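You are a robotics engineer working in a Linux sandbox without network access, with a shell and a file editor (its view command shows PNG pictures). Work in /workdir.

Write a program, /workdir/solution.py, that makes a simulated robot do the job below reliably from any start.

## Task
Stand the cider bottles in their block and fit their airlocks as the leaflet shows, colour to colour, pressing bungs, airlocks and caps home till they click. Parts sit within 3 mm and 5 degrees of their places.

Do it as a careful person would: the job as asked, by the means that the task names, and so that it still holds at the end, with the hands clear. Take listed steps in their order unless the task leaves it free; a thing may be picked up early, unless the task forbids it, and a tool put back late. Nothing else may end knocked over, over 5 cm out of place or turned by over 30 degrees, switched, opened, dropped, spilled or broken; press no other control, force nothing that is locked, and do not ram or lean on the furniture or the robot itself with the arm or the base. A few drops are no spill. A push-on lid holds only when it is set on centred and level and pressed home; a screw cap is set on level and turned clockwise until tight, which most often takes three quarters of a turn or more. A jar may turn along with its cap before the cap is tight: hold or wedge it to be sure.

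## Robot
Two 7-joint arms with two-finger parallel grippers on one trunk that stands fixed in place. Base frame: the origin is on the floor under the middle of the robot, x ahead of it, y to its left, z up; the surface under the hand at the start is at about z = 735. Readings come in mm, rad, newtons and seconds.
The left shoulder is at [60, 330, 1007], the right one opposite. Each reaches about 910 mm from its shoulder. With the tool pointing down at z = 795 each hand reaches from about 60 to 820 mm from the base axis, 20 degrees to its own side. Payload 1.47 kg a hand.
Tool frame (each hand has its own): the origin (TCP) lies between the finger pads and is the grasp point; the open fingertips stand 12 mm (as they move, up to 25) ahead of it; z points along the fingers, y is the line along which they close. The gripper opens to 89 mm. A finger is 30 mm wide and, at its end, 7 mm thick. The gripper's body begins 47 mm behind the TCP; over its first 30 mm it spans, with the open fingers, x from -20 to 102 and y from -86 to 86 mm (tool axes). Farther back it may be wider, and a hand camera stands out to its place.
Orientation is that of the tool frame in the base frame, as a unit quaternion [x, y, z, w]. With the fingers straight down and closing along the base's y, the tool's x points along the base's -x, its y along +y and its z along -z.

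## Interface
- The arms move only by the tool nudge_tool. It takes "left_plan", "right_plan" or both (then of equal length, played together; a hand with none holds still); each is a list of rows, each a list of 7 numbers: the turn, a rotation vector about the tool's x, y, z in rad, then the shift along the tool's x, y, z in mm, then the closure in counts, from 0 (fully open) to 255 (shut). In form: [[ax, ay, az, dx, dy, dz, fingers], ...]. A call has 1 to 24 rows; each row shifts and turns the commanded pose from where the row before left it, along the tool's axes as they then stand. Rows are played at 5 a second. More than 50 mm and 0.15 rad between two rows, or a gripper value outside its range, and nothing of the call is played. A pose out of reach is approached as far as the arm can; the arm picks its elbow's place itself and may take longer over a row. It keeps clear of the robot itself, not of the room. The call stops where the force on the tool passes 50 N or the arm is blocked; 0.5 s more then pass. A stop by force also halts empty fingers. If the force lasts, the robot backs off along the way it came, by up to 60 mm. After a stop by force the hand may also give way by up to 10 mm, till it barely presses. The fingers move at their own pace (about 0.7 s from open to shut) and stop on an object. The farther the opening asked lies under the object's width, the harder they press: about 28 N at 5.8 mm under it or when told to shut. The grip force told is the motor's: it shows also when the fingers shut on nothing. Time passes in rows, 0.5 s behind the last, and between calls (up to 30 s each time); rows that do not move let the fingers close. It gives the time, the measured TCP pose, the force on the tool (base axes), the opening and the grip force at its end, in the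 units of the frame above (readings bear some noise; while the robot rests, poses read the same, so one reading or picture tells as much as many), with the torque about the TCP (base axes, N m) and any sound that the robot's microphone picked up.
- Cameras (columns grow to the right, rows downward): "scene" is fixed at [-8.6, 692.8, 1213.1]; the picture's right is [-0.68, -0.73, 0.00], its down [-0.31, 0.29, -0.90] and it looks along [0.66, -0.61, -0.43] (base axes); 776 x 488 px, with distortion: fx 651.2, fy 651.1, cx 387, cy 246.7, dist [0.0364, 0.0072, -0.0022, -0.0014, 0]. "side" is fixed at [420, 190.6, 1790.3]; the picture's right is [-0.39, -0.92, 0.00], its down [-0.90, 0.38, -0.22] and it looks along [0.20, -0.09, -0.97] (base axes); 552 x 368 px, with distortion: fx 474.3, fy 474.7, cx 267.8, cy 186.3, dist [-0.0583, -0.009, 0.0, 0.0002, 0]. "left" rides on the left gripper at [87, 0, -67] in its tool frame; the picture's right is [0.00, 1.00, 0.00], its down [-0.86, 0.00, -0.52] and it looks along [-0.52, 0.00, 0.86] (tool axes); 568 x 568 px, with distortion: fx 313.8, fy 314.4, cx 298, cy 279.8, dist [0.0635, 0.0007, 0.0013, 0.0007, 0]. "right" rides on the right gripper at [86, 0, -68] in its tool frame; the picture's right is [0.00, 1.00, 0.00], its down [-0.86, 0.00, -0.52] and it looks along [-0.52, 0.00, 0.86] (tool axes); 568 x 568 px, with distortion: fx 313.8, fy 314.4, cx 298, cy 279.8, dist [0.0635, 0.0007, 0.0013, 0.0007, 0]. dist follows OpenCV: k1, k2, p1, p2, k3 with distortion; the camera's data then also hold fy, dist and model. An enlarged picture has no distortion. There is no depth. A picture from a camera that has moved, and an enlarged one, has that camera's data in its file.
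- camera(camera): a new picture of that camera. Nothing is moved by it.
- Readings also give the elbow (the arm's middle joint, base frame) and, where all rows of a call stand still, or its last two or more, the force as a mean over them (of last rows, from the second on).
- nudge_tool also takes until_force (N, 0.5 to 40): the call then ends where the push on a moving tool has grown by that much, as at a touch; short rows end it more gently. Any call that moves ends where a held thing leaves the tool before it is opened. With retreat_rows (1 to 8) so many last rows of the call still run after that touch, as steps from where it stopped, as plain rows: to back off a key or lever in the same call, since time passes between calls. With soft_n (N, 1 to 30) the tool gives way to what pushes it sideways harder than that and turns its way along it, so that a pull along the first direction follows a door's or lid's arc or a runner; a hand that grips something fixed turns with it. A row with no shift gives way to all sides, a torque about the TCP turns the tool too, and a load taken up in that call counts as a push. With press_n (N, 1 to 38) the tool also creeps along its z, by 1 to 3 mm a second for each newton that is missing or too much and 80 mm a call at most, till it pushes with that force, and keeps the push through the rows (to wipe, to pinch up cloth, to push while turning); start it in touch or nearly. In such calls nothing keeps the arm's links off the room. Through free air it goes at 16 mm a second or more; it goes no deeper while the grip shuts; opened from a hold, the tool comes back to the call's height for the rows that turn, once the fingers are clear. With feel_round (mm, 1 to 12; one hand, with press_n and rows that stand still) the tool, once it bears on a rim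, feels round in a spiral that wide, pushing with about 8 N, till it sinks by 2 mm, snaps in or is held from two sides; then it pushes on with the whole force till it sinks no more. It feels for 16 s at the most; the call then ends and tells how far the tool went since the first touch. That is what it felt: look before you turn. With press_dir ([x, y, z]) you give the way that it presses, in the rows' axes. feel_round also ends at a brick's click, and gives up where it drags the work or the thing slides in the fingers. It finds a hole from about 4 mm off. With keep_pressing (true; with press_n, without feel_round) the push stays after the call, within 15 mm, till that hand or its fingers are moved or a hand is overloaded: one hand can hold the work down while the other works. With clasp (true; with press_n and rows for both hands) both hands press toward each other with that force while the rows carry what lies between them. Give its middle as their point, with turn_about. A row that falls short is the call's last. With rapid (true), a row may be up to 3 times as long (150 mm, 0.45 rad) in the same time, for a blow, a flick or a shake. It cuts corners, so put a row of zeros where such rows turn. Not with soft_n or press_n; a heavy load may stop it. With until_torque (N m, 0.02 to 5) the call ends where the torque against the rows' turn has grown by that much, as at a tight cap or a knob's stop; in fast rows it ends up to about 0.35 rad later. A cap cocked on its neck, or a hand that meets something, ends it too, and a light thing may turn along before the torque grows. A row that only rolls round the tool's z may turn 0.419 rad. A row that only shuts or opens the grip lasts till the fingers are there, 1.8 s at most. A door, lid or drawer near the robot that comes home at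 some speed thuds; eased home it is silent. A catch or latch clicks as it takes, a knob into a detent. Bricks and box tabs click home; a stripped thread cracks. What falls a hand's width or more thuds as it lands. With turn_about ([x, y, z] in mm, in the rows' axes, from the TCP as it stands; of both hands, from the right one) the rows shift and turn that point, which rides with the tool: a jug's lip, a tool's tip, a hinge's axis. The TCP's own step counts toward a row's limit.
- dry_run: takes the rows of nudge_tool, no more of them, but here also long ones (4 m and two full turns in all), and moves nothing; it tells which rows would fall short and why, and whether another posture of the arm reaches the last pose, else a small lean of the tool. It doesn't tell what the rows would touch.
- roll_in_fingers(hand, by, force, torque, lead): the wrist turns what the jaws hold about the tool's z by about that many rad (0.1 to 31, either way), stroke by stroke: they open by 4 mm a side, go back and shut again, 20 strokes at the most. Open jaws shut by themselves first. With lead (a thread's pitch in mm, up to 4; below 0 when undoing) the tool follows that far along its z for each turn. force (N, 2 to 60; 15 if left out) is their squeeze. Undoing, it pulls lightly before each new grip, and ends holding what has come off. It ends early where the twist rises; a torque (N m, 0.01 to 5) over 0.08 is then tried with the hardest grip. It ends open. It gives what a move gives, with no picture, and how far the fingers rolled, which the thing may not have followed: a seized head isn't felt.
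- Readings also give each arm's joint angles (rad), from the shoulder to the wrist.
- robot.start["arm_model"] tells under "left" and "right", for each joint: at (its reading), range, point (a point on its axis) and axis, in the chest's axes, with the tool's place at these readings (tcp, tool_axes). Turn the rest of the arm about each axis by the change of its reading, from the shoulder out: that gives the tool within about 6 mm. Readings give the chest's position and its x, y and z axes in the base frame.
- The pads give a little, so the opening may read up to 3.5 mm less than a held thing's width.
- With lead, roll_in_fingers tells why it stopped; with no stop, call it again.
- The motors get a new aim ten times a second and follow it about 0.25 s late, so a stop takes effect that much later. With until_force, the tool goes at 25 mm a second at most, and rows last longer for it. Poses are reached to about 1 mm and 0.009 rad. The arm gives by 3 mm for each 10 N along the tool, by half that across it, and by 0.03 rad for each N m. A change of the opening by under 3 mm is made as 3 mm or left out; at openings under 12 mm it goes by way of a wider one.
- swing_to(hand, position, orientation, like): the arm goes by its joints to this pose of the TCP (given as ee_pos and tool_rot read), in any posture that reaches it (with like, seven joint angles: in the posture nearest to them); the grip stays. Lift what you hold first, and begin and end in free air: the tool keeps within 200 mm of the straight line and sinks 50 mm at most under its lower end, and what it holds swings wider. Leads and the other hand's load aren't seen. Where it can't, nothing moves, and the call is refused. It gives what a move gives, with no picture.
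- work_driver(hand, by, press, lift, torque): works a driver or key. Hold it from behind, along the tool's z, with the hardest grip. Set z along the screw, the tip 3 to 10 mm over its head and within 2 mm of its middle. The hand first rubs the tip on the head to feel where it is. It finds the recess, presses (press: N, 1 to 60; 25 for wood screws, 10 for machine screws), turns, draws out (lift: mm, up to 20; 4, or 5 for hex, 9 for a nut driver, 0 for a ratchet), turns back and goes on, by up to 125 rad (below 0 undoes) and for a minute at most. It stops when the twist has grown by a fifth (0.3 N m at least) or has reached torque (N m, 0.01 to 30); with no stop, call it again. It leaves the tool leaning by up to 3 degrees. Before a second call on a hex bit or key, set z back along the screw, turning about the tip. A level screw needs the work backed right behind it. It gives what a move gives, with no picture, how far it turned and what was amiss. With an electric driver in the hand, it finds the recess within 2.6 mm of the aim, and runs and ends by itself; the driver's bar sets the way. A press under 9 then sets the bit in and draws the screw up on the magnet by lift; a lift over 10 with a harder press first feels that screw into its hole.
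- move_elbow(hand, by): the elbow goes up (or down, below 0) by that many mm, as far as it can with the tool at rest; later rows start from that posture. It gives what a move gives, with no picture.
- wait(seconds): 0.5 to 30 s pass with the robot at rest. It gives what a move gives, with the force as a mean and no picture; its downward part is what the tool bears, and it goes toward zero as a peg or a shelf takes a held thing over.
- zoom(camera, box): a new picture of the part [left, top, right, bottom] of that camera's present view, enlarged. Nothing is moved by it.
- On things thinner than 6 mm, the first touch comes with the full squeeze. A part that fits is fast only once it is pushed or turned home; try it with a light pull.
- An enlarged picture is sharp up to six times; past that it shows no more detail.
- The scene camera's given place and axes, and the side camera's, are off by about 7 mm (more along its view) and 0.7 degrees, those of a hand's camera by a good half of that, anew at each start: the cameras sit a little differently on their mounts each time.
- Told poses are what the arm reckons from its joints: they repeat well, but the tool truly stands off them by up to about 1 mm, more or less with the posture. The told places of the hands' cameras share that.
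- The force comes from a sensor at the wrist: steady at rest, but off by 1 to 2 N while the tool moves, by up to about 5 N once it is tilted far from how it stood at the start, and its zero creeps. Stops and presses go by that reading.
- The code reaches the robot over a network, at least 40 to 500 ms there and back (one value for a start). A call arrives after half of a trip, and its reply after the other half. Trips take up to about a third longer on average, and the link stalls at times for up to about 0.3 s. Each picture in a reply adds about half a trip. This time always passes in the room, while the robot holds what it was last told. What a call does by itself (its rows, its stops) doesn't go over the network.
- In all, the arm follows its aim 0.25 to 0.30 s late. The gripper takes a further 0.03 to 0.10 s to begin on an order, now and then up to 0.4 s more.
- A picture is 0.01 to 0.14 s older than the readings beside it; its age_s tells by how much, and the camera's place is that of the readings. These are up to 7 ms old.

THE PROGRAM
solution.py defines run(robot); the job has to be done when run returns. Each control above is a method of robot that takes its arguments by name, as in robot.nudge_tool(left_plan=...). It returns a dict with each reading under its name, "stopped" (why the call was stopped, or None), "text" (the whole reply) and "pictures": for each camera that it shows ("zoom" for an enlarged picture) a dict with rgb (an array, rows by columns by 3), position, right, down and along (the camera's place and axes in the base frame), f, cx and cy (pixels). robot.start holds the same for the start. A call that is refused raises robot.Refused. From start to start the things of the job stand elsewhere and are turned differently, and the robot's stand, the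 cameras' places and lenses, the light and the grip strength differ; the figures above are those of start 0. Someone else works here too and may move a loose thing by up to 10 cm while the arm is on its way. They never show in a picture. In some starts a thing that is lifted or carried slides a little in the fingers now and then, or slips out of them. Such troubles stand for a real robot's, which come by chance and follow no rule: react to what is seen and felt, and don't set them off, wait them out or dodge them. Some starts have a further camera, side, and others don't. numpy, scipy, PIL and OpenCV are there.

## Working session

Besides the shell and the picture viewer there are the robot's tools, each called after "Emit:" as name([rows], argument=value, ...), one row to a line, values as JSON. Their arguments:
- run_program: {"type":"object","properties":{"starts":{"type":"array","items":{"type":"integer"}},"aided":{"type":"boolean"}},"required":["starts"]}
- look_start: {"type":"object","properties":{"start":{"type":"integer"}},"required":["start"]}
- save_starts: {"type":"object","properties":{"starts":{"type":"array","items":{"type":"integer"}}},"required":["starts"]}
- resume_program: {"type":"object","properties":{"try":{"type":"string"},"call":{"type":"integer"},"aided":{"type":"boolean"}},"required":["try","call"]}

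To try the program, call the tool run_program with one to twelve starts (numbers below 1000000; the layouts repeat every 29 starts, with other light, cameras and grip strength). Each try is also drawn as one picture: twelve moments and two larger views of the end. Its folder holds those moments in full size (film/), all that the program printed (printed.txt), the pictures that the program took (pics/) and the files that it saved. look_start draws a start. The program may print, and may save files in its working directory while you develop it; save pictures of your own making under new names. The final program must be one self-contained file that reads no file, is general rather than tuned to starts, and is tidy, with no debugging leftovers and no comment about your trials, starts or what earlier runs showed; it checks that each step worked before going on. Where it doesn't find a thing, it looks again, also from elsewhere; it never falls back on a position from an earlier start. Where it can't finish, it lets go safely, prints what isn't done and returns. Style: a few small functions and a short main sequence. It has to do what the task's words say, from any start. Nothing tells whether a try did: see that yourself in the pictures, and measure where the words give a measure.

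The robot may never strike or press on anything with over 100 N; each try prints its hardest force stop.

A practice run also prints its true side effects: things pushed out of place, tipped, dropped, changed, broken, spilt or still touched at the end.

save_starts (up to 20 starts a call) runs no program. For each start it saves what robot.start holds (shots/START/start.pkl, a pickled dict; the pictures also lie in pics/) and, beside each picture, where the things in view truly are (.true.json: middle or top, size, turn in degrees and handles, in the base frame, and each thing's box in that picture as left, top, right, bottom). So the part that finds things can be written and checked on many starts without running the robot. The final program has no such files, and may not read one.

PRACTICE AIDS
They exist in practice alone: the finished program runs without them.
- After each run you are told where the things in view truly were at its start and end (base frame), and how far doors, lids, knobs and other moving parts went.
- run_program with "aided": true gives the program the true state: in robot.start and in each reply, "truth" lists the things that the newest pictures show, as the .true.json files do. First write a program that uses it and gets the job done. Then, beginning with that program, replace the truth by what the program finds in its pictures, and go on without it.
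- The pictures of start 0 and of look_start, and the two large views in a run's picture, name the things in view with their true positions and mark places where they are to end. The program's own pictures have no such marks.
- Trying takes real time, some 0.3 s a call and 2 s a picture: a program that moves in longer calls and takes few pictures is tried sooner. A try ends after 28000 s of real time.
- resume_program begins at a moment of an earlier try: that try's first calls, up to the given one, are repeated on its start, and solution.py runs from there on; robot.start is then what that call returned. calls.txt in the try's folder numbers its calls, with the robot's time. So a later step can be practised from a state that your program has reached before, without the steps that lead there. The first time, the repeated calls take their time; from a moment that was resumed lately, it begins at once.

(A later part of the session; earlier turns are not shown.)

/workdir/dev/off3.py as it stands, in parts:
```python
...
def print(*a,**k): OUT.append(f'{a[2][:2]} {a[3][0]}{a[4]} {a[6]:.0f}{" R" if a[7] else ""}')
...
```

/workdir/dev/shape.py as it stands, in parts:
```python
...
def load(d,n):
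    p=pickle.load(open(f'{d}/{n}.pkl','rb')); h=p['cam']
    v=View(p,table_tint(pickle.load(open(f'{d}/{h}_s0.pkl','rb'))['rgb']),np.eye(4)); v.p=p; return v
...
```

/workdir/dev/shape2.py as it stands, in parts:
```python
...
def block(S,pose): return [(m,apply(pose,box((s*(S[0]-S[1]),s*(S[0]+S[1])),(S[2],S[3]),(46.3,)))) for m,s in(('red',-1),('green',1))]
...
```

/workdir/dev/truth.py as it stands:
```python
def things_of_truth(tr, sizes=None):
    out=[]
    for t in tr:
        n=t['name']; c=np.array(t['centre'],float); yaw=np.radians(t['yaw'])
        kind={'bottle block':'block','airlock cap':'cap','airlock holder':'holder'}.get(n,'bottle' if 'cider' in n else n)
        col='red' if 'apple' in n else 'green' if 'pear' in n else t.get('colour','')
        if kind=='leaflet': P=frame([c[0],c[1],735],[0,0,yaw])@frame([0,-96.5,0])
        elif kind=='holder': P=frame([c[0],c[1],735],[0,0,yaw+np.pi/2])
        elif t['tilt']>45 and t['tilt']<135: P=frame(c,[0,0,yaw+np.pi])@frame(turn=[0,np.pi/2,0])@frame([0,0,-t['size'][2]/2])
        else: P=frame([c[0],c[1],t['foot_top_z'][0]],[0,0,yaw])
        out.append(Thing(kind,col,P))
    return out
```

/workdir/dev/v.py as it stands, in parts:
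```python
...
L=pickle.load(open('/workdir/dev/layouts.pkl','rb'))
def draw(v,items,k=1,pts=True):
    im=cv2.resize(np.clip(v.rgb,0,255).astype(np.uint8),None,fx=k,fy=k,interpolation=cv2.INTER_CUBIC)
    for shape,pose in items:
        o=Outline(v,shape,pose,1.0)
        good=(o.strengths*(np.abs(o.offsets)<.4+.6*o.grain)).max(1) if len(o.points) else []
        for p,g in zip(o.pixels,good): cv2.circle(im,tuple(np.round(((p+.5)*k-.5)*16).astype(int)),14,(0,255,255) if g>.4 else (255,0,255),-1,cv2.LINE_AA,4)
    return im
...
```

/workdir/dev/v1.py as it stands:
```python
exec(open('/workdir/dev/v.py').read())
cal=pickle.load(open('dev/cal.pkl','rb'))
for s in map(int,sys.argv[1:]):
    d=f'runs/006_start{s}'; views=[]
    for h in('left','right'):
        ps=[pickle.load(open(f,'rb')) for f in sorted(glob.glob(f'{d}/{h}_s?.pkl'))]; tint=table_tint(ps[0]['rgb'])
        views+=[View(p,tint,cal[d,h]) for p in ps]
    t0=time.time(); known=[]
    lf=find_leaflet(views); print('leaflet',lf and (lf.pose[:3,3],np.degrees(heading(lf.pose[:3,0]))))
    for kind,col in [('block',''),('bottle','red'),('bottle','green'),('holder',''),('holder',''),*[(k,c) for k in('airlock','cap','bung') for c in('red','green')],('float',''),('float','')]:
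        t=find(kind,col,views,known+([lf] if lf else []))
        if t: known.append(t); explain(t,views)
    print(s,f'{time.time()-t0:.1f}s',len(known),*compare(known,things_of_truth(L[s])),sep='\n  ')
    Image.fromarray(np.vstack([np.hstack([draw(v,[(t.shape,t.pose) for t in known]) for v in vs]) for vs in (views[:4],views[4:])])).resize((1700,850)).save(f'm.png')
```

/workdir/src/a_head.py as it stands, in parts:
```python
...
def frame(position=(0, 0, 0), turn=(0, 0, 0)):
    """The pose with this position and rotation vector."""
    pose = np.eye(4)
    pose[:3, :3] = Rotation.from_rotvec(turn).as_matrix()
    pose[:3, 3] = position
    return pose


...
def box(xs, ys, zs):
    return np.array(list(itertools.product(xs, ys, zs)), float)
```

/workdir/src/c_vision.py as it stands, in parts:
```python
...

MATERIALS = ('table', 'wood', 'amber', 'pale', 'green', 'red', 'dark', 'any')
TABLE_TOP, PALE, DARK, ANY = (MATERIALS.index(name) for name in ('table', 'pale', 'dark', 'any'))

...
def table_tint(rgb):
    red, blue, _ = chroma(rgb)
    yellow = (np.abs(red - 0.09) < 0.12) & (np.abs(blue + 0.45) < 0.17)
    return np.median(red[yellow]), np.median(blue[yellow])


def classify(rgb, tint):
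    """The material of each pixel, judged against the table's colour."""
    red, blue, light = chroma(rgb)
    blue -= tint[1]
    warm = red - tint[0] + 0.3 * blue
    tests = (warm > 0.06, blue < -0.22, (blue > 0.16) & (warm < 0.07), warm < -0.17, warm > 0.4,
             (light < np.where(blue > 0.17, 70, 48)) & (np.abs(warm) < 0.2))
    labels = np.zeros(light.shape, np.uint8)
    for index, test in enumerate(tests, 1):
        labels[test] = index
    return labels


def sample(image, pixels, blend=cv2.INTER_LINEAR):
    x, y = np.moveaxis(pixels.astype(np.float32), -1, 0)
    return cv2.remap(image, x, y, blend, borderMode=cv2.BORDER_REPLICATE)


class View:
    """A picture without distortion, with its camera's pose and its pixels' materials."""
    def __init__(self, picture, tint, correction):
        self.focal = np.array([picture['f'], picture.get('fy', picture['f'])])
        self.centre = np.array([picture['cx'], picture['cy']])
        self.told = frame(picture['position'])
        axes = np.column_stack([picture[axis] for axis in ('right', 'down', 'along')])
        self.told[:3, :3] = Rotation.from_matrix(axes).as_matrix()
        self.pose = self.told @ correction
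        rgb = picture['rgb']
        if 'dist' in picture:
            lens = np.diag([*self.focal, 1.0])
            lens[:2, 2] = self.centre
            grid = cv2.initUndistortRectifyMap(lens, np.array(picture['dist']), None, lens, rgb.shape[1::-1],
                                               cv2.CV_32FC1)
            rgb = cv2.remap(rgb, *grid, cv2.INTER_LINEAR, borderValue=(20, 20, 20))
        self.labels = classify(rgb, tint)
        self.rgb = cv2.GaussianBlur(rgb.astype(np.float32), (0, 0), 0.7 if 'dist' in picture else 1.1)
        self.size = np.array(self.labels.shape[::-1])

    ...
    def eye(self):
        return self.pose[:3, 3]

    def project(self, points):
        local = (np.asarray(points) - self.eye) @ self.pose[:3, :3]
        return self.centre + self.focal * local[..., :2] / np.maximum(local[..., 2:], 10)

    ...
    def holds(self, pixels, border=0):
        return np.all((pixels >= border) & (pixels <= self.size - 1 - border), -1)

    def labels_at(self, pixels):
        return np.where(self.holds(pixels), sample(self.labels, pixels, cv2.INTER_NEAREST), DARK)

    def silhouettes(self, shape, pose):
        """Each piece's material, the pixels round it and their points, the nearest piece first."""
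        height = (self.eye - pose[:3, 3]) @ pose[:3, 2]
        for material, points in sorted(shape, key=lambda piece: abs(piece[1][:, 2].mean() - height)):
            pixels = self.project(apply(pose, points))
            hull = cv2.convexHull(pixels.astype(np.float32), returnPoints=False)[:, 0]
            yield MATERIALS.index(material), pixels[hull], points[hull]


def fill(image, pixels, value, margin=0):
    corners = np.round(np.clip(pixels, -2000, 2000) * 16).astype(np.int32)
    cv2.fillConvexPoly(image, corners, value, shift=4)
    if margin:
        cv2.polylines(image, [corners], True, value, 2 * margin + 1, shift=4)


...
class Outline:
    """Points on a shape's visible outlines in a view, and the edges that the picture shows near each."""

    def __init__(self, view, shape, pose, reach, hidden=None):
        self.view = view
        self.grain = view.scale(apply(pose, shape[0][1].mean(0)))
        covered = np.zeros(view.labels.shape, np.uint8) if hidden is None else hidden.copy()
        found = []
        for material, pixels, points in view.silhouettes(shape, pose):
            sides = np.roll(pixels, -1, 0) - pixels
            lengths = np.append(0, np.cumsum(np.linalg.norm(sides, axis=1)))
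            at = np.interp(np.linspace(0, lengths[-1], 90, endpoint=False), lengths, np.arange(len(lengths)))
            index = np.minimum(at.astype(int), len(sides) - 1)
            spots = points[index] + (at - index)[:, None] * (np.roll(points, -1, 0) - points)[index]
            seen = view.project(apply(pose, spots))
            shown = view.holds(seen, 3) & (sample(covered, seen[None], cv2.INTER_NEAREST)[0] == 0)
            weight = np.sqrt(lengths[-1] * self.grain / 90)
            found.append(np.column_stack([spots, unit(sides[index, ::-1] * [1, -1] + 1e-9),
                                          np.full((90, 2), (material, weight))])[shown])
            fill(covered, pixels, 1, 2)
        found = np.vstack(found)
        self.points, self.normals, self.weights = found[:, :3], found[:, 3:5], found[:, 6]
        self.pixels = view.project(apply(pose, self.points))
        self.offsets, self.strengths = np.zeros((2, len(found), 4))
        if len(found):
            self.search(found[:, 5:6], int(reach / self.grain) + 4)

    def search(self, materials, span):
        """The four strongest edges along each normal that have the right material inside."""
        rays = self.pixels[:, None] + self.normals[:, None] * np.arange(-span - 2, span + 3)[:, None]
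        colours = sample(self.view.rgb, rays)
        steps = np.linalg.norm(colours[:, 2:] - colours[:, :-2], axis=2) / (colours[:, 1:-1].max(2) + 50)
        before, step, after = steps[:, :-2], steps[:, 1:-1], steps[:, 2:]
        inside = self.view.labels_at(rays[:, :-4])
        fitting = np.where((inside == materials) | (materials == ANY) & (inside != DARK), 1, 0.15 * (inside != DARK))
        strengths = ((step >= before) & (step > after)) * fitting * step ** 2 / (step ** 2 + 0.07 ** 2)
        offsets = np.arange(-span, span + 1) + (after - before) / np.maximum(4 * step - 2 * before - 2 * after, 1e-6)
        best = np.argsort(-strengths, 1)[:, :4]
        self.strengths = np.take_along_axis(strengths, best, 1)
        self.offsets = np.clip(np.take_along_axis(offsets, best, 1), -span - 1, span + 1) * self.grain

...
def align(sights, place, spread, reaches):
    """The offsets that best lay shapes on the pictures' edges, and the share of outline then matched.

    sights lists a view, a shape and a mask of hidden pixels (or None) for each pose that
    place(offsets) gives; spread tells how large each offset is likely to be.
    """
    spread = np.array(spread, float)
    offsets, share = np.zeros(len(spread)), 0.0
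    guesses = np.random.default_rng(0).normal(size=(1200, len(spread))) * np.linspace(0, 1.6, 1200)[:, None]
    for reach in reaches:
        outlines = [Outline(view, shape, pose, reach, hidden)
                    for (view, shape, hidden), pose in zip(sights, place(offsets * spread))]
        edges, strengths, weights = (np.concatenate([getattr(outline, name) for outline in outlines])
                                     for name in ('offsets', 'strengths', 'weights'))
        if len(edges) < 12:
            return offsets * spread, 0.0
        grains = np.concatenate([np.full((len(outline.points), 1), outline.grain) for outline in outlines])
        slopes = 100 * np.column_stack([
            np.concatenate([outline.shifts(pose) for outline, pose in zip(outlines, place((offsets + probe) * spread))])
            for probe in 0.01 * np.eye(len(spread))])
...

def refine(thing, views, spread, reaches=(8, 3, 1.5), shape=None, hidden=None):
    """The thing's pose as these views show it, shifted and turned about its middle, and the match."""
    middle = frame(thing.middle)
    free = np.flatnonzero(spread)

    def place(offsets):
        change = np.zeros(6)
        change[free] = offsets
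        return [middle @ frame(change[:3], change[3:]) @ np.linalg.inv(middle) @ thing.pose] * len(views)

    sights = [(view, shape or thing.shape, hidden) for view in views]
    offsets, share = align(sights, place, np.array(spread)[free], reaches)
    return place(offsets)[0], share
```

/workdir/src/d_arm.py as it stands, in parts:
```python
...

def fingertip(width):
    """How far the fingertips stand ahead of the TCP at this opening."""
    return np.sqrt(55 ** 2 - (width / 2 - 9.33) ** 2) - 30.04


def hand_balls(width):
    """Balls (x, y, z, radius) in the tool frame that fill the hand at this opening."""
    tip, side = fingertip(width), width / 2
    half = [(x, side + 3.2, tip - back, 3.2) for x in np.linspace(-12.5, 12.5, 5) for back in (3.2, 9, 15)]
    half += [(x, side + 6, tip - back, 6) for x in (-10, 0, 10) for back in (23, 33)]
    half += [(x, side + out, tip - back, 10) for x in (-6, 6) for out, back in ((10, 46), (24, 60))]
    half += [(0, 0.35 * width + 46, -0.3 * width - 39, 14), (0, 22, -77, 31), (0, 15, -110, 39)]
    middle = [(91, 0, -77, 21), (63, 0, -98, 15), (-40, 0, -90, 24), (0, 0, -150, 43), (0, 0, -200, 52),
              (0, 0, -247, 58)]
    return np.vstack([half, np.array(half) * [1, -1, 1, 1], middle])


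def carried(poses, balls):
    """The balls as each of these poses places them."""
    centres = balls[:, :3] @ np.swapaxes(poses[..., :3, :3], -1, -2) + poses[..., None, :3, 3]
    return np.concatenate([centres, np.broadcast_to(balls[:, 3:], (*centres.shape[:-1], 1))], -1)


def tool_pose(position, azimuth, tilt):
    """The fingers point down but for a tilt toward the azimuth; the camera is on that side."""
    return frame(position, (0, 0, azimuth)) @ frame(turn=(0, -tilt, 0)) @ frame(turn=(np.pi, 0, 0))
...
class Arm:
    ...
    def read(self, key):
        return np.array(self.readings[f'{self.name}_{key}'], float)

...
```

View /workdir/start0/pics/000_scene.png

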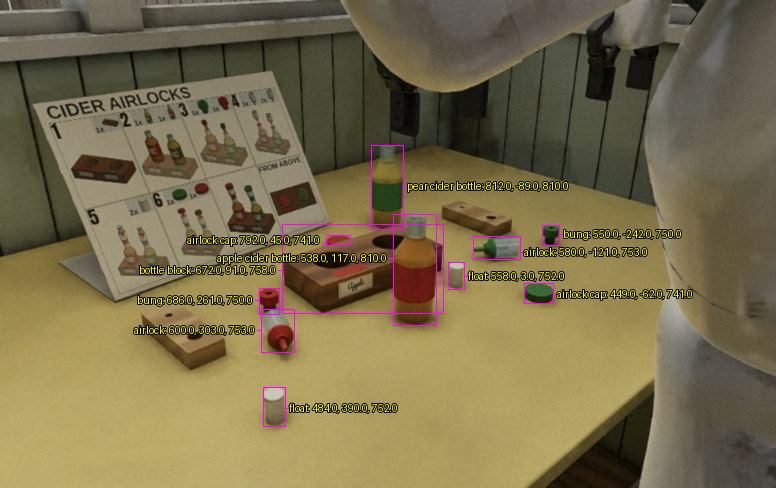

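```bash
cd /workdir; export OMP_NUM_THREADS=1; python3 dev/v1.py 13 28 0; ls runs/006_start0; cat dev/e3.py | head -60
```

```text
leaflet (array([912., 178., 735.]), np.float64(-88.8876003837022))
13
  19.7s
  13
  block [-1.4 -0.3  0. ] 0d m0.88
  red bottle [-1.9 -1.3  0. ] 0d m0.55
  float [-0.2 -1.5  0. ] 0d m0.74
  green bottle [-0.7  0.1  0. ] 0d m0.55
  float [-2.5 -0.6  0. ] 0d m0.64
  red bung [-0.4 -1.8  0. ] 0d m0.67
  red airlock [-1.7 -1.4 -0.6] 1d m0.76
  red cap [-1.8 -1.7  0. ] 0d m0.79
  green bung [-0.8 -0.6  0. ] 0d m0.80
  green airloc [-1.1 -0.2 -0.7] 3d m0.57
  green cap [-1.9 -0.4  0. ] 0d m0.84
  holder [-2.1 -1.3  0. ] 0d m0.81
leaflet (array([806.,   0., 735.]), np.float64(-90.59680945122918))
28
  19.6s
  13
  block [-0.  -0.4  0. ] 0d m0.89
  red bottle [-0. -1.  0.] 0d m0.54
  float [0.  0.2 0. ] 0d m0.83
  green bottle [0.  1.5 0. ] 0d m0.61
  float [0.1 0.7 0. ] 0d m0.76
  red bung [ 1.  -0.8  0.3] 5d m0.81
  red airlock [-0.  -1.4 -0.6] 1d m0.77
  red cap [ 0.  -0.7  0. ] 0d m0.80
  green bung [ 0.3 -0.   0. ] 0d m0.88
  green airloc [-0.3  0.9 -0.6] 0d m0.85
  green cap [0.7 1.2 0. ] 0d m0.66
  holder [-0.4  0.   0. ] 0d m0.79
  holder [-0.4  1.   0. ] 0d m0.88
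leaflet (array([874., 206., 735.]), np.float64(-86.11209043916692))
0
  20.8s
  13
  block [-0.9  0.4  0. ] 0d m0.86
  red bottle [-0.7  0.9  0. ] 0d m0.52
  float [  74.3 -386.7    0. ] 0d m0.47
  green bottle [1.3 1.2 0. ] 0d m0.72
  float [0.3 0.3 0. ] 0d m0.47
  red bung [-1.4  0.4 -3.7] 1d m0.70
  red airlock [-0.8 -0.1 -4.3] 1d m0.67
  red cap [-1.2  1.1  0. ] 0d m0.77
  green bung [1.4 1.  0. ] 0d m0.85
  green airloc [ 0.5  0.4 -0.6] 1d m0.79
  green cap [0.5 0.  0. ] 0d m0.80
calls.txt
film
film.png
left_b0.pkl
left_b0.png
left_b1.pkl
left_b1.png
left_b2.pkl
left_b2.png
left_open.pkl
left_open.png
left_openz.pkl
left_openz.png
left_p1.pkl
left_p1.png
left_p2.pkl
left_p2.png
left_p5.pkl
left_p5.png
left_p6.pkl
left_p6.png
left_p7.pkl
left_p7.png
left_s0.pkl
left_s0.png
left_s1.pkl
left_s1.png
left_s2.pkl
left_s2.png
left_s3.pkl
left_s3.png
left_shutz.pkl
left_shutz.png
pics
printed.txt
right_b1.pkl
right_b1.png
right_open.pkl
right_open.png
right_openz.pkl
right_openz.png
right_p10.pkl
right_p10.png
right_p3.pkl
right_p3.png
right_p8.pkl
right_p8.png
right_p9.pkl
right_p9.png
right_s0.pkl
right_s0.png
right_s1.pkl
right_s1.png
right_s2.pkl
right_s2.png
right_s3.pkl
right_s3.png
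right_shutz.pkl
right_shutz.png
solution.py
start.pkl
def run(robot):
    b=B(robot)
    K={h:Kin(robot.start['arm_model'][h],np.array(robot.start['chest position'])) for h in ('left','right')}
    S={'left':1,'right':-1}
    def solve(h,p,R):
        w=np.array(p)-247*R[:,2]; az=np.arctan2(w[1]-330*S[h],w[0]-60)
        seeds=[[-S[h]*az,0.1,0,1.9,0,1.1,j] for j in(-2,0,2)]
        q,e=K[h].ik(np.array(p,float),R,seeds,60)
        ok=(e<2e-3)&((q>K[h].low+.1)&(q<K[h].high-.1)).all(1)&(q[:,3]>0.6)
        if not ok.any(): return None
        q=q[ok]; return q[np.argmin(np.abs(q[:,[2,4]]).sum(1))]
    def swing(h,p,R):
        q=solve(h,p,R)
        if q is None: print('no ik',h,p); return False
        try: r=b.upd(robot.swing_to(hand=h,position=[float(x) for x in p],orientation=Rot.from_matrix(R).as_quat().tolist(),like=q.tolist()))
        except robot.Refused as x: print('REFUSED',x); return False
        if r['stopped']: print(r['stopped'])
        return True
    def look(h,name,X,az,t,d,w,zmin=985):
        R=tool(az,t); X=np.array(X,float)
        cam=X-R@np.array([-0.52,0,0.86])*d; p=cam-R@np.array([87,0,-67])
        if p[2]<zmin: cam=X+(cam-X)*(1+(zmin-p[2])/(cam[2]-X[2])); p=cam-R@np.array([87,0,-67])
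        if p[1]<-430 or not swing(h,p,R): return False
        k=313.8*w/np.linalg.norm(cam-X)
        b.shot(name,h,[298-k,275-k,298+k,275+k]); return True
    truth=robot.start['truth']; pickle.dump(robot.start,open('start.pkl','wb'))
    for h in K: swing(h,[340,360*S[h],1120],tool(0,0))
    for h in K:
        s=S[h]
        swing(h,[480,360*s,1110],tool(0,31))
        b.shot(f'{h}_open',h); b.shot(f'{h}_openz',h,[120,180,476,536]); b.grip(h,255); b.shot(f'{h}_shutz',h,[220,260,376,416])
        b.shot(f'{h}_s0',h)
        for i,(p,az,t) in enumerate([([600,330*s,1080],-50*s,10),([620,100*s,1080],0,10),([420,60*s,1110],0,38)]):
            if swing(h,p,tool(az,t)): b.shot(f'{h}_s{i+1}',h)
        blk=[t for t in b.st['truth'] if t['name']=='bottle block'] or [t for t in truth if t['name']=='bottle block']
        c=np.array(blk[0]['centre'])+[0,0,23]; az0=np.degrees(np.arctan2(c[1]-330*s,c[0]-60))
        for i,(a,t) in enumerate([(-75,31),(0,40),(75,31),(180,0)]):
            look(h,f'{h}_b{i}',c,az0+a,t,300,130)
        for i,t in enumerate(truth):
            if t['name'] in('bottle block','leaflet','airlock holder') or t['centre'][1]*s<=0: continue
            c=np.array(t['centre']); az0=np.degrees(np.arctan2(c[1]-330*s,c[0]-60))
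            far=np.hypot(c[1]-330*s,c[0]-60)>620
            look(h,f'{h}_p{i}',c,az0,(55 if 'bottle' in t['name'] else 25) if far else 0,250,100 if 'bottle' in t['name'] else 50)
        swing(h,[340,360*s,1120],tool(0,0))
```

View /workdir/m.png

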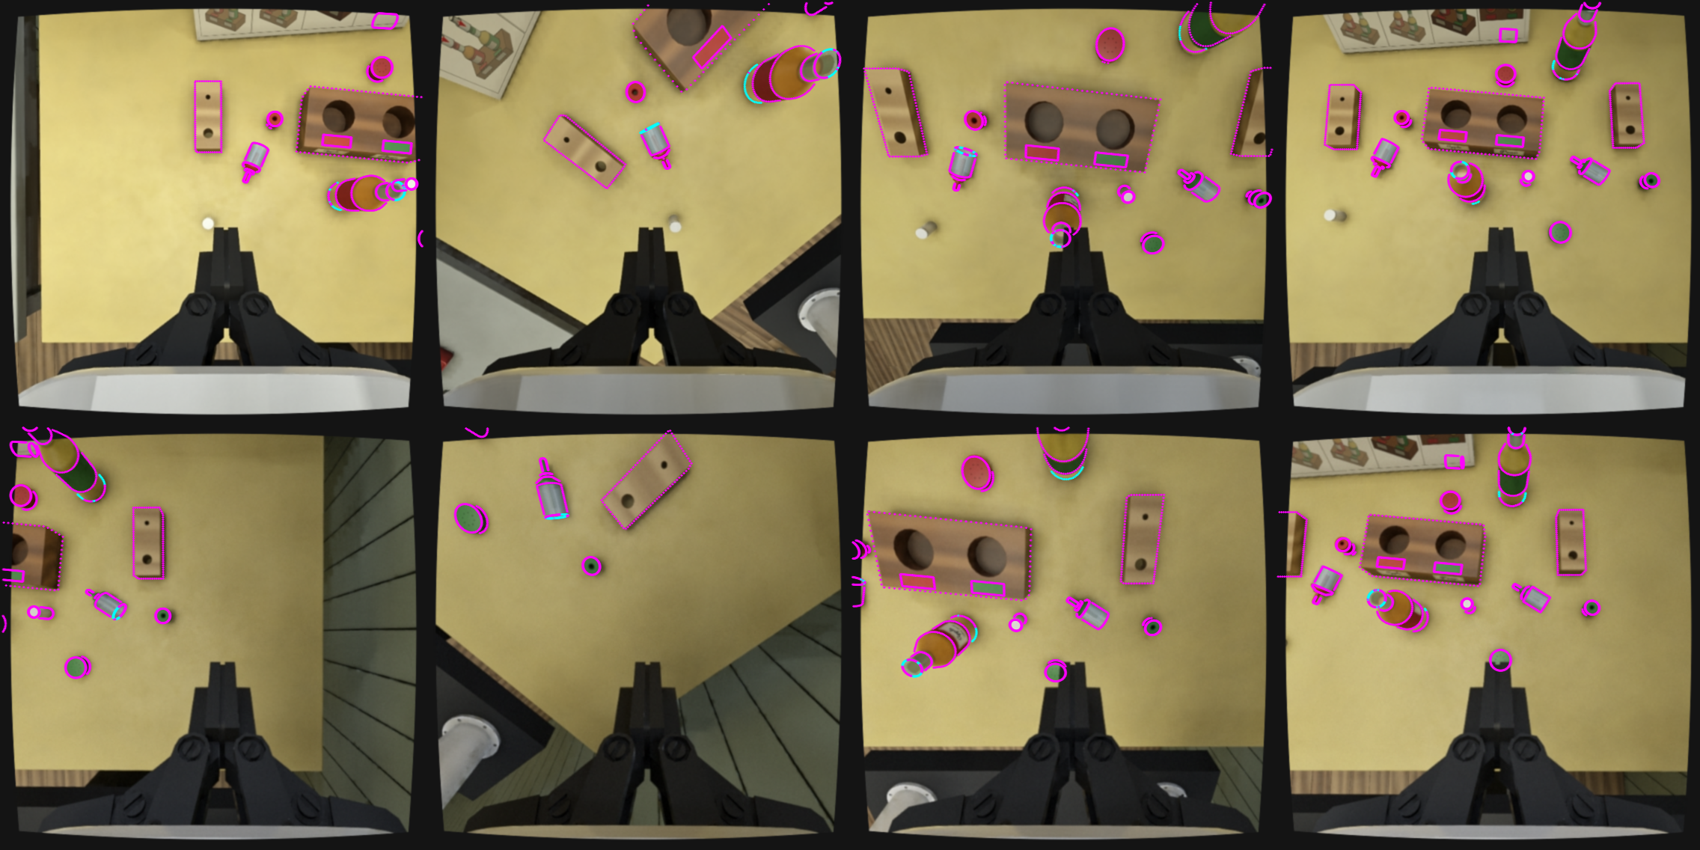

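```bash
cd /workdir; export OMP_NUM_THREADS=1; cat > dev/v2.py <<'E'
exec(open('/workdir/dev/v.py').read())
cal=pickle.load(open('dev/cal.pkl','rb'))
PAL=np.array([(200,200,80),(150,90,40),(255,160,0),(255,255,255),(0,160,0),(255,0,0),(0,0,0),(0,0,255)],np.uint8)
rows=[]
for s in (0,3,13,28):
    d=f'runs/006_start{s}'; views=[]
    for h in('left','right'):
        ps=[pickle.load(open(f,'rb')) for f in sorted(glob.glob(f'{d}/{h}_s?.pkl'))]; tint=table_tint(ps[0]['rgb'])
        views+=[View(p,tint,cal[d,h]) for p in ps]
    tiles=[]
    for t in things_of_truth(L[s]):
        if t.kind!='float': continue
        for v in views:
            c=v.project(t.middle)
            if v.holds(c,26):
                x,y=c.astype(int); w=(slice(y-25,y+25),slice(x-25,x+25))
                tiles.append(cv2.resize(np.vstack([v.rgb[w].astype(np.uint8),PAL[v.labels[w]]]),None,fx=2.6,fy=2.6,interpolation=cv2.INTER_NEAREST))
    tiles=(tiles+[tiles[0]*0]*12)[:12]; rows.append(np.hstack(tiles))
Image.fromarray(np.vstack(rows)).save('m.png')
E
python3 dev/v2.py
```

```text
(no output)
```

View /workdir/m.png

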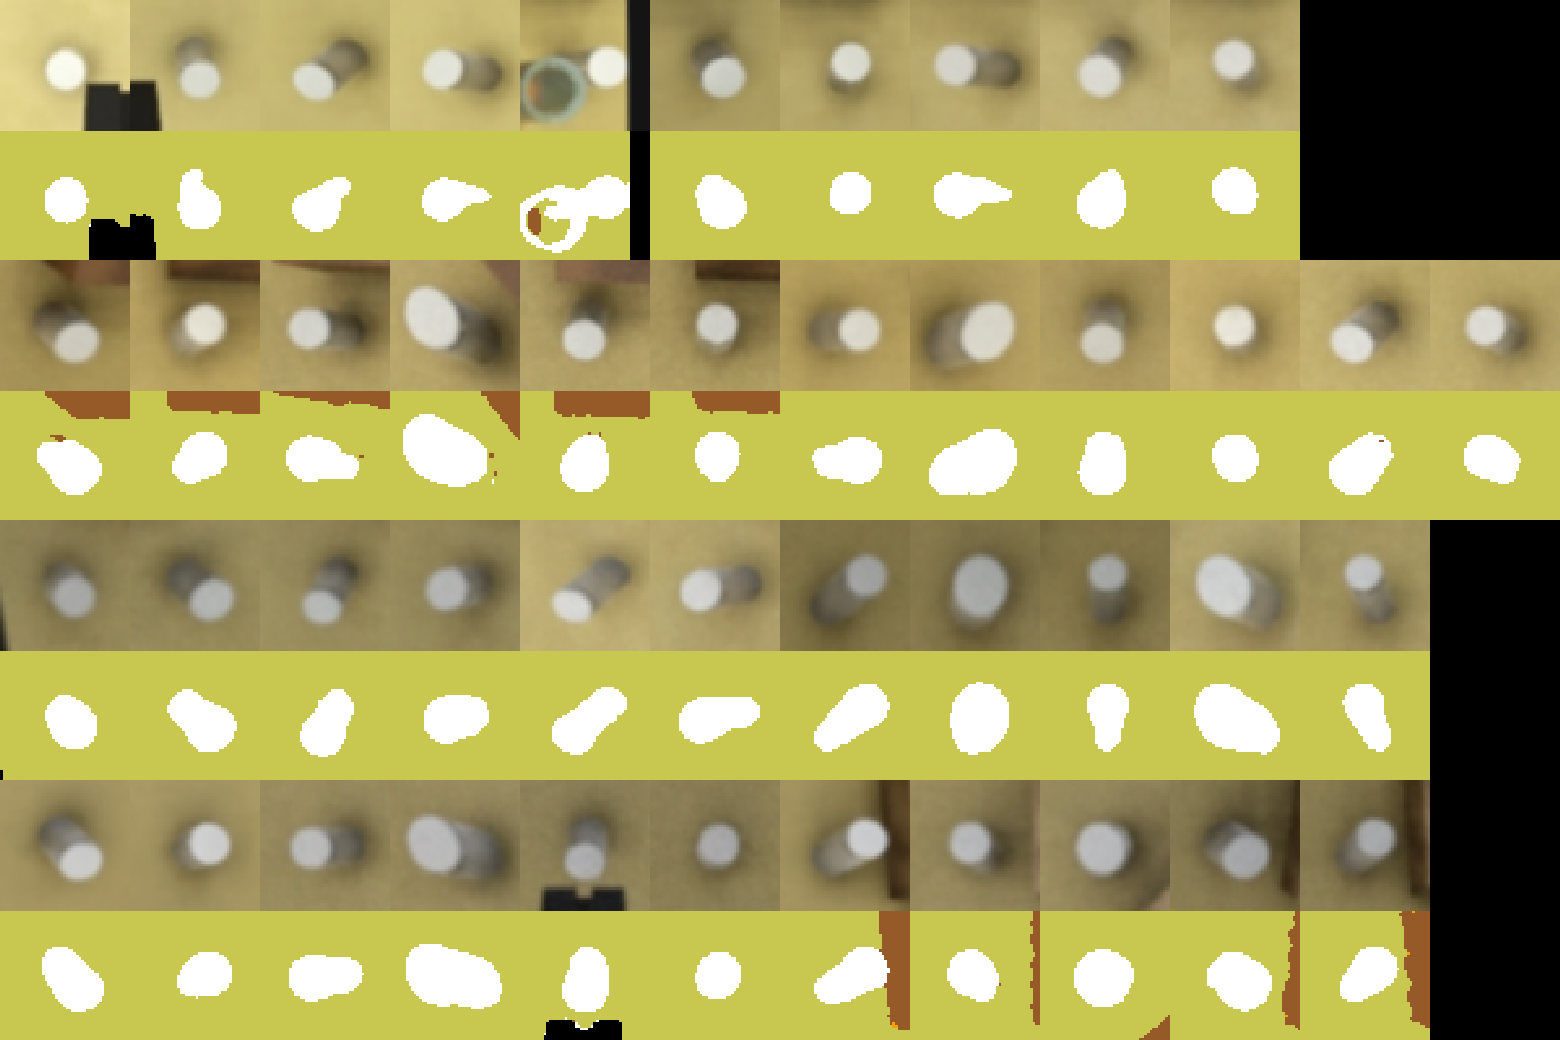

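```bash
cd /workdir; export OMP_NUM_THREADS=1; cp -r src dev/src_bak1; python3 - <<'E'
import re
p='src/c_vision.py'; s=open(p).read()
s=s.replace("""MATERIALS = ('table', 'wood', 'amber', 'pale', 'green', 'red', 'dark', 'any')
TABLE_TOP, PALE, DARK, ANY = (MATERIALS.index(name) for name in ('table', 'pale', 'dark', 'any'))""",
"""MATERIALS = ('table', 'wood', 'amber', 'pale', 'green', 'red', 'dark', 'any', 'hidden')
TABLE_TOP, PALE, DARK, ANY, HIDDEN = map(MATERIALS.index, ('table', 'pale', 'dark', 'any', 'hidden'))""")
s=s.replace("(blue > 0.16) & (warm < 0.07)","(blue > 0.14) & (warm < 0.07)")
s=s.replace("""        rgb = picture['rgb']
        if 'dist' in picture:""","""        rgb = picture['rgb']
        shown = np.ones(rgb.shape[:2], np.uint8)
        if 'dist' in picture:""")
s=s.replace("""            rgb = cv2.remap(rgb, *grid, cv2.INTER_LINEAR, borderValue=(20, 20, 20))
        self.labels = classify(rgb, tint)""","""            rgb = cv2.remap(rgb, *grid, cv2.INTER_LINEAR, borderMode=cv2.BORDER_REPLICATE)
            shown = cv2.remap(shown, *grid, cv2.INTER_NEAREST)
        self.labels = np.where(shown, classify(rgb, tint), np.uint8(HIDDEN))""")
s=s.replace("sample(self.labels, pixels, cv2.INTER_NEAREST), DARK)","sample(self.labels, pixels, cv2.INTER_NEAREST), HIDDEN)")
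s=s.replace("""            yield MATERIALS.index(material), pixels[hull], points[hull]
""","""            yield MATERIALS.index(material), pixels[hull], points[hull]

    def hide(self, shape, pose, margin):
        for _, pixels, _ in self.silhouettes(shape, pose):
            fill(self.labels, pixels, HIDDEN, margin)
""")
s=s.replace("def __init__(self, view, shape, pose, reach, hidden=None):","def __init__(self, view, shape, pose, reach):")
s=s.replace("covered = np.zeros(view.labels.shape, np.uint8) if hidden is None else hidden.copy()","covered = (view.labels == HIDDEN).astype(np.uint8)")
s=s.replace("""        inside = self.view.labels_at(rays[:, :-4])
        fitting = np.where((inside == materials) | (materials == ANY) & (inside != DARK), 1, 0.15 * (inside != DARK))
""","""        labels = self.view.labels_at(rays)
        fitting = np.where((labels[:, :-4] == materials) | (materials == ANY), 1, 0.15) * (labels[:, 2:-2] != HIDDEN)
""")
s=s.replace("""    sights lists a view, a shape and a mask of hidden pixels (or None) for each pose that
    place(offsets) gives; spread tells how large each offset is likely to be.""","""    sights lists a view and a shape for each pose that place(offsets) gives; spread tells how
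    large each offset is likely to be.""")
s=s.replace("""        outlines = [Outline(view, shape, pose, reach, hidden)
                    for (view, shape, hidden), pose in zip(sights, place(offsets * spread))]""","""        outlines = [Outline(*sight, pose, reach) for sight, pose in zip(sights, place(offsets * spread))]""")
s=s.replace("reaches=(8, 3, 1.5), shape=None, hidden=None)","reaches=(8, 3, 1.5), shape=None)").replace("[(view, shape or thing.shape, hidden) for","[(view, shape or thing.shape) for")
open(p,'w').write(s)
p='src/b_things.py'; s=open(p).read()
s+='''

def fingertip(width):
    """How far the fingertips stand ahead of the TCP at this opening."""
    return np.sqrt(55 ** 2 - (width / 2 - 9.33) ** 2) - 30.04


def finger_shape(width):
    """The fingers' pads, ends and thicker parts in the tool frame."""
    tip, bend = fingertip(width), np.linspace(0, np.pi / 2, 5)
    pieces = []
    for inner, outer, back, half in ((0, 1.05, 0.9, 14.86), (1.05, 5.97, 0, 15.76), (5.97, 11.6, 18, 15.05)):
        rim = [*zip(half - 3.5 + 3.5 * np.cos(bend), tip - back - 3.5 + 3.5 * np.sin(bend)), (half, tip - 34)]
        points = np.vstack([box((-x, x), (width / 2 + inner, width / 2 + outer), (z,)) for x, z in rim])
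        pieces += [('dark', points), ('dark', points * [1, -1, 1])]
    return pieces


def hand_shape(width):
    """All of the hand that its camera sees."""
    tip, side = fingertip(width), width / 2
    link = np.vstack([box((-20, 20), (side - 2, side + 24), (tip - 34,)), box((-22, 22), (0, 72), (-55,))])
    return finger_shape(width) + [('dark', link), ('dark', link * [1, -1, 1]),
                                  ('dark', box((0, 42), (-120, 120), (-60, -46)))]
'''
open(p,'w').write(s)
p='src/d_arm.py'; s=open(p).read()
s=s.replace('''def fingertip(width):
    """How far the fingertips stand ahead of the TCP at this opening."""
    return np.sqrt(55 ** 2 - (width / 2 - 9.33) ** 2) - 30.04


''','')
open(p,'w').write(s)
E
cat > dev/v3.py <<'E'
exec(open('/workdir/dev/v.py').read())
MOUNT=np.eye(4); MOUNT[:3,3]=[86.45,0,-67.6]; a=np.arcsin(0.5175); MOUNT[:3,:3]=np.array([[0,1,0],[-np.cos(a),0,-np.sin(a)],[-np.sin(a),0,np.cos(a)]]).T
def ld(d,n): return pickle.load(open(f'{d}/{n}.pkl','rb'))
inv=np.linalg.inv
def calibrate(fingers, views=(), block=None):
    sights=[(v,shape) for v,shape,_ in fingers]+[(v,block.shape) for v in views]
    def place(o):
        back=inv(frame(o[:3],o[3:6]))
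        poses=[p for _,_,p in fingers]+([block.pose@frame(o[6:9],(0,0,o[9]))]*len(views) if views else [])
        return [v.pose@back@inv(v.pose)@p for (v,_),p in zip(sights,poses)]
    o,share=align(sights,place,[2.5,2.5,3,.007,.007,.007]+([3,3,.7,.02] if views else []),(4,2,1) if views else (8,3,1))
    return frame(o[:3],o[3:6]),share,o
def six(C): return np.r_[C[:3,3],np.degrees(Rotation.from_matrix(C[:3,:3]).as_rotvec())]
np.set_printoptions(precision=2)
if __name__=='__main__':
  cal={}; ims=[]
  for s in (0,3,13,28):
    d=f'runs/006_start{s}'; T=things_of_truth(L[s]); blk=[t for t in T if t.kind=='block'][0]
    for h in('left','right'):
        tint=table_tint(ld(d,h+'_s0')['rgb'])
        def fing(C): return [(v:=View(ld(d,f'{h}_{n}'),tint,C),finger_shape(w),v.told@inv(MOUNT)) for n,w in(('openz',88.8),('shutz',0))]
        def vs(C,pat):
            out=[View(pickle.load(open(f,'rb')),tint,C) for f in sorted(glob.glob(f'{d}/{h}_{pat}.pkl'))]
            for v in out: v.hide(hand_shape(0),v.told@inv(MOUNT)@(inv(C) if 0 else np.eye(4)),2)
            return out
        C,sh,_=calibrate(fing(np.eye(4))); print(s,h,'fingers',six(C),round(sh,2)); cal[s,h,'f']=C
        for pat in('s?','b?'):
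            C2,sh,o=calibrate(fing(C),vs(C,pat),blk); print('    ',pat,len(vs(C,pat)),six(C@C2),round(sh,2),o[6:9]); cal[s,h,pat[0]]=C@C2
        if h=='left': ims.append(np.vstack([draw(v,[(sh,p)]) for v,sh,p in fing(cal[s,h,'s'])]))
  pickle.dump(cal,open('dev/cal2.pkl','wb'))
  v=vs(C,'s?')[1]; im=v.rgb.astype(np.uint8); im[v.labels==HIDDEN,2]=160; ims[-1][:568]=im
  Image.fromarray(np.hstack(ims)).resize((1700,850)).save('m.png')
E
python3 dev/v3.py
```

```text
0 left fingers [-1.09  2.25  1.1  -0.15 -0.15  0.1 ] 0.43
     s? 4 [-1.23  5.56 -4.35 -0.07 -0.05  0.21] 0.58 [ 0.16 -0.24 -1.07]
     b? 3 [-1.38  5.06 -4.66 -0.28  0.01  0.13] 0.55 [-0.85 -0.8  -1.18]
0 right fingers [ 0.79  0.97  0.58 -0.09 -0.29  0.04] 0.47
     s? 4 [ 1.36  0.54  0.58 -0.34 -0.62 -0.01] 0.54 [-0.84  0.   -0.39]
     b? 1 [ 0.9   1.31  0.03  0.09 -0.36 -0.02] 0.54 [ 0.15  2.39 -0.89]
3 left fingers [ 1.56 -1.16  3.89  0.06  0.25 -0.08] 0.51
     s? 4 [ 1.69 -1.49  3.77 -0.18  0.19 -0.07] 0.51 [-2.05  0.05 -1.37]
     b? 1 [ 1.73 -0.93  3.84  0.18  0.15 -0.08] 0.58 [ 0.42 -1.13 -0.24]
3 right fingers [-0.16  4.73 -0.75 -0.25  0.14  0.53] 0.52
     s? 4 [-0.25  5.43 -1.42  0.04  0.25  0.74] 0.58 [-0.06  1.65 -0.56]
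     b? 3 [-0.44  5.25 -1.19 -0.01  0.34  0.67] 0.59 [-0.68  1.36 -0.53]
13 left fingers [-1.   -0.17  2.03 -0.    0.04 -0.33] 0.52
     s? 4 [-1.37  0.41  1.29  0.35  0.19 -0.48] 0.48 [-0.19  1.08 -0.06]
     b? 3 [-1.28  0.47  1.31  0.34  0.18 -0.37] 0.56 [-0.74  1.23 -1.08]
13 right fingers [-1.43 -3.09  0.91  0.17 -0.12  0.05] 0.5
     s? 4 [-1.02 -3.41  1.01  0.03 -0.31  0.15] 0.56 [2.3  0.83 0.34]
     b? 3 [-1.9  -3.81  0.58 -0.14  0.17  0.24] 0.63 [-0.4   0.67 -1.25]
28 left fingers [ 5.56 -1.21  6.06  0.17  0.21 -0.09] 0.45
     s? 4 [ 5.65 -0.79  5.93  0.39  0.17 -0.06] 0.56 [ 0.76 -0.53 -0.52]
     b? 3 [ 5.65 -0.92  5.49  0.4   0.2  -0.11] 0.58 [ 1.14 -0.2  -1.01]
28 right fingers [ 3.34 -0.04 -5.2  -0.12  0.46 -0.08] 0.49
     s? 4 [ 3.43  0.61 -5.97  0.25  0.43 -0.16] 0.54 [-2.19 -0.07  0.32]
     b? 3 [ 3.19  0.6  -5.95  0.23  0.57 -0.06] 0.52 [-0.83 -0.43  0.54]
```

View /workdir/m.png

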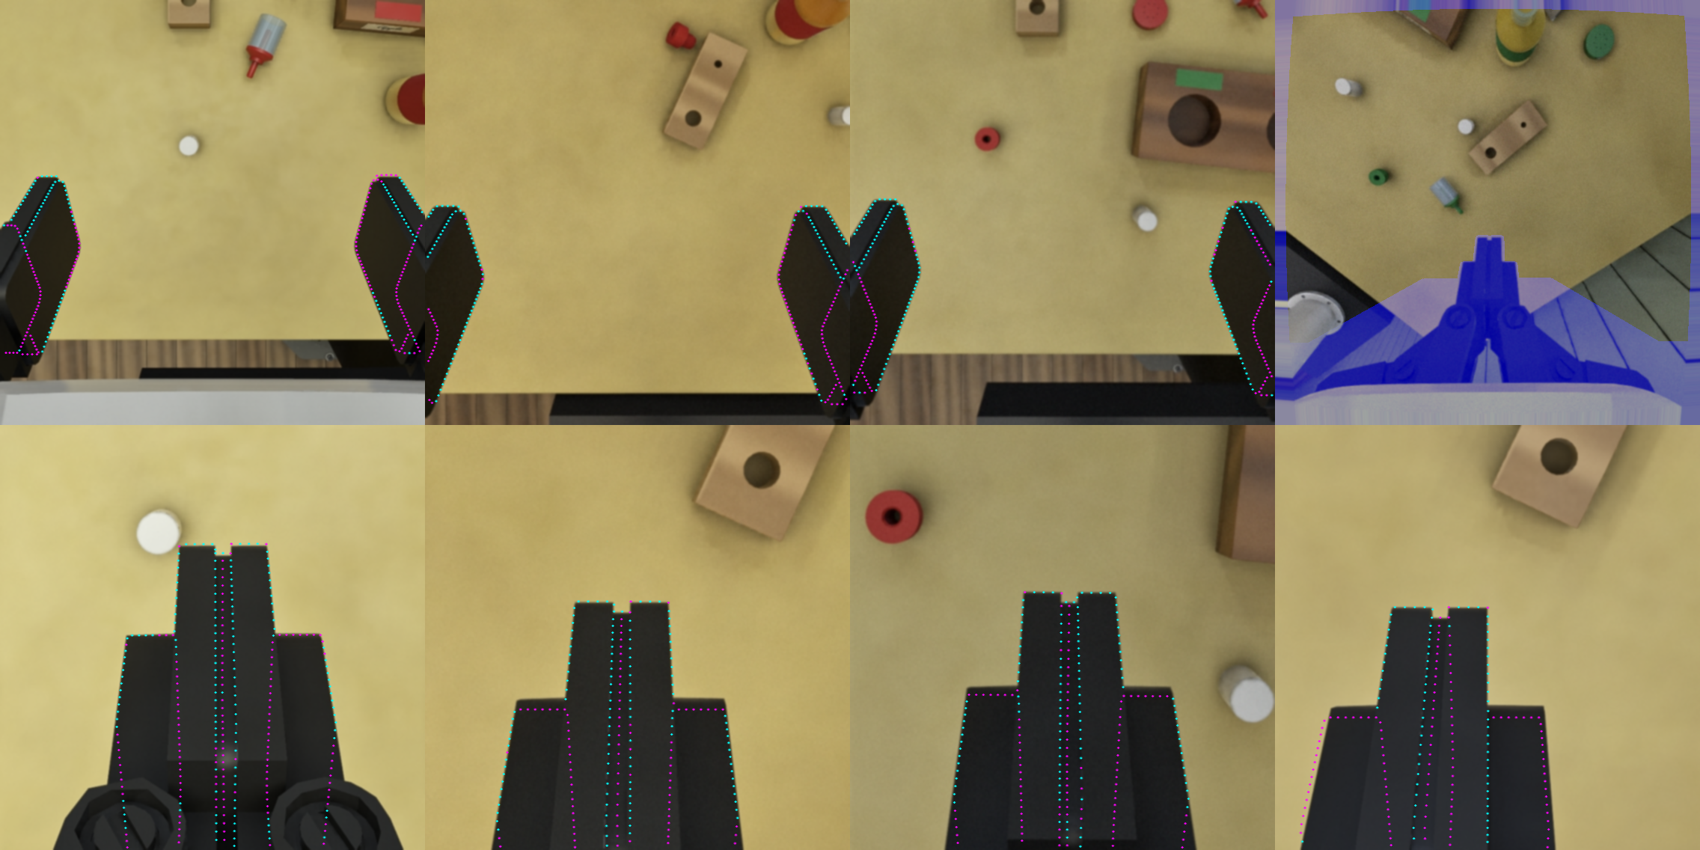

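```bash
cd /workdir; export OMP_NUM_THREADS=1; cat dev/shape2.py | head -40; cat > dev/v4.py <<'E'
exec(open('/workdir/dev/v3.py').read().split("if __name__")[0])
d='runs/006_start13'; h='left'
p=ld(d,'left_openz'); q=ld(d,'left_shutz'); r=ld('runs/006_start0','left_openz')
f=lambda im:np.clip(im.astype(float)*2.6,0,255).astype(np.uint8)
Image.fromarray(np.hstack([f(cv2.resize(p['rgb'][220:568,0:174],None,fx=2.5,fy=2.5))[:870],f(cv2.resize(q['rgb'][133:568,130:440],None,fx=2,fy=2)),f(cv2.resize(r['rgb'][220:568,0:174],None,fx=2.5,fy=2.5))[:870]])).save('m.png')
E
python3 dev/v4.py
```

```text
exec(open('/workdir/dev/shape.py').read().split("if __name__")[0])
import os
P0=np.array([24.96,9.33,1.05,5.97,15.75,3.5,11.6,18,15.05,.37,.9]); S0=np.array([56,26,-49.5,-30.5])
def block(S,pose): return [(m,apply(pose,box((s*(S[0]-S[1]),s*(S[0]+S[1])),(S[2],S[3]),(46.3,)))) for m,s in(('red',-1),('green',1))]
res=[];acc=[];cal={}
for d in sorted(glob.glob('runs/006_*')):
    st=pickle.load(open(d+'/start.pkl','rb')); tb=[t for t in st['truth'] if t['name']=='bottle block'][0]
    B0=frame([*tb['centre'][:2],735],[0,0,np.radians(tb['yaw'])])
    for h in('left','right'):
        fv=[(load(d,h+'_openz'),88.8),(load(d,h+'_shutz'),0)]
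        bv=[load(d,f'{h}_{n}') for n in('b0','b1','b2','b3') if os.path.exists(f'{d}/{h}_{n}.pkl')]
        def layout(x):
            C=frame(x[:3],x[3:6]); P=P0+x[10:21]; S=S0+x[21:25]
            for v,w in fv:
                v.pose=v.told@C; T=v.told@np.linalg.inv(MOUNT)
                yield v,[(m,apply(T,c)) for m,c in fingers(w,P)]
            for k,v in enumerate(bv):
                v.pose=shifted(v.told@C,x[25+3*k:28+3*k])
                yield v,block(S,shifted(B0,x[6:9])@yawed(x[9]))
        x=adjust(layout,[4]*3+[.007]*3+[1,1,.3,.02]+[.001,.1,.02,.02,.05,.1,.05,.1,.05,.05,.02]+[.3]*4+[.4]*3*len(bv),[10,10,6,6,4,3,2,2,1,1,.5,.5,.3,.3,.2,.2])
        print(d[-7:],h,x[:3],np.degrees(x[3:6]),'blk',x[6:9],'P',P0+x[10:21],'S',S0+x[21:25],'view',np.abs(x[25:]).max().round(2)); res.append(np.r_[P0+x[10:21],S0+x[21:25]]); cal[d,h]=frame(x[:3],x[3:6])
        list(layout(x)); Bp=shifted(B0,x[6:9])@yawed(x[9])
        X,Y=np.meshgrid(np.arange(-125,125,1/6),np.arange(65,-65,-1/6))
        for v in bv:
            px=v.project(apply(Bp,np.dstack([X,Y,X*0+46]))); im=sample(v.rgb,px).astype(float); ok=v.holds(px)&(sample(v.labels,np.round(px))!=6)|(np.hypot(np.abs(X)-56,Y-6)<34); acc.append(np.where(ok[...,None],im,np.nan)[::1].astype(np.float16))
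print(np.mean(res,0),np.std(res,0)); pickle.dump(cal,open('dev/cal.pkl','wb'))

m=np.nanmean(np.array(acc[::2],np.float32),0); np.save('dev/blk.npy',m); im=np.clip(m*1.4,0,255).astype(np.uint8)
g=m[...,0]
for cx in(-56,56):
    pts=[]
    for a in circle(120):
        r=np.arange(26,37,.1); px=np.stack([(cx+r*np.cos(a)+125)*6,(65-6-r*np.sin(a))*6],-1)[None]; p=cv2.GaussianBlur(sample(g,px),(0,0),1.5)[0]; k=np.argmax(np.diff(p)); pts.append([np.cos(a),np.sin(a),1,r[k]+.05])
    pts=np.array(pts); c=np.linalg.lstsq(pts[:,:3],pts[:,3],rcond=None)[0]; e=pts[:,3]-pts[:,:3]@c; print('hole',cx+c[0],6+c[1],c[2],e.min(),e.max())
b=cv2.GaussianBlur(m[...,1],(0,0),1); row=np.abs(np.diff(b[100:250].mean(0))); col=np.abs(np.diff(b[:,700:800].mean(1)))
print('x',(np.argmax(row[:200])+.5)/6-125,(np.argmax(row[-200:])+len(row)-200+.5)/6-125,'y',65-(np.argmax(col[:150])+.5)/6,65-(np.argmax(col[-90:])+len(col)-90+.5)/6)
Image.fromarray(im).resize((1000,520)).save('m.png')
```

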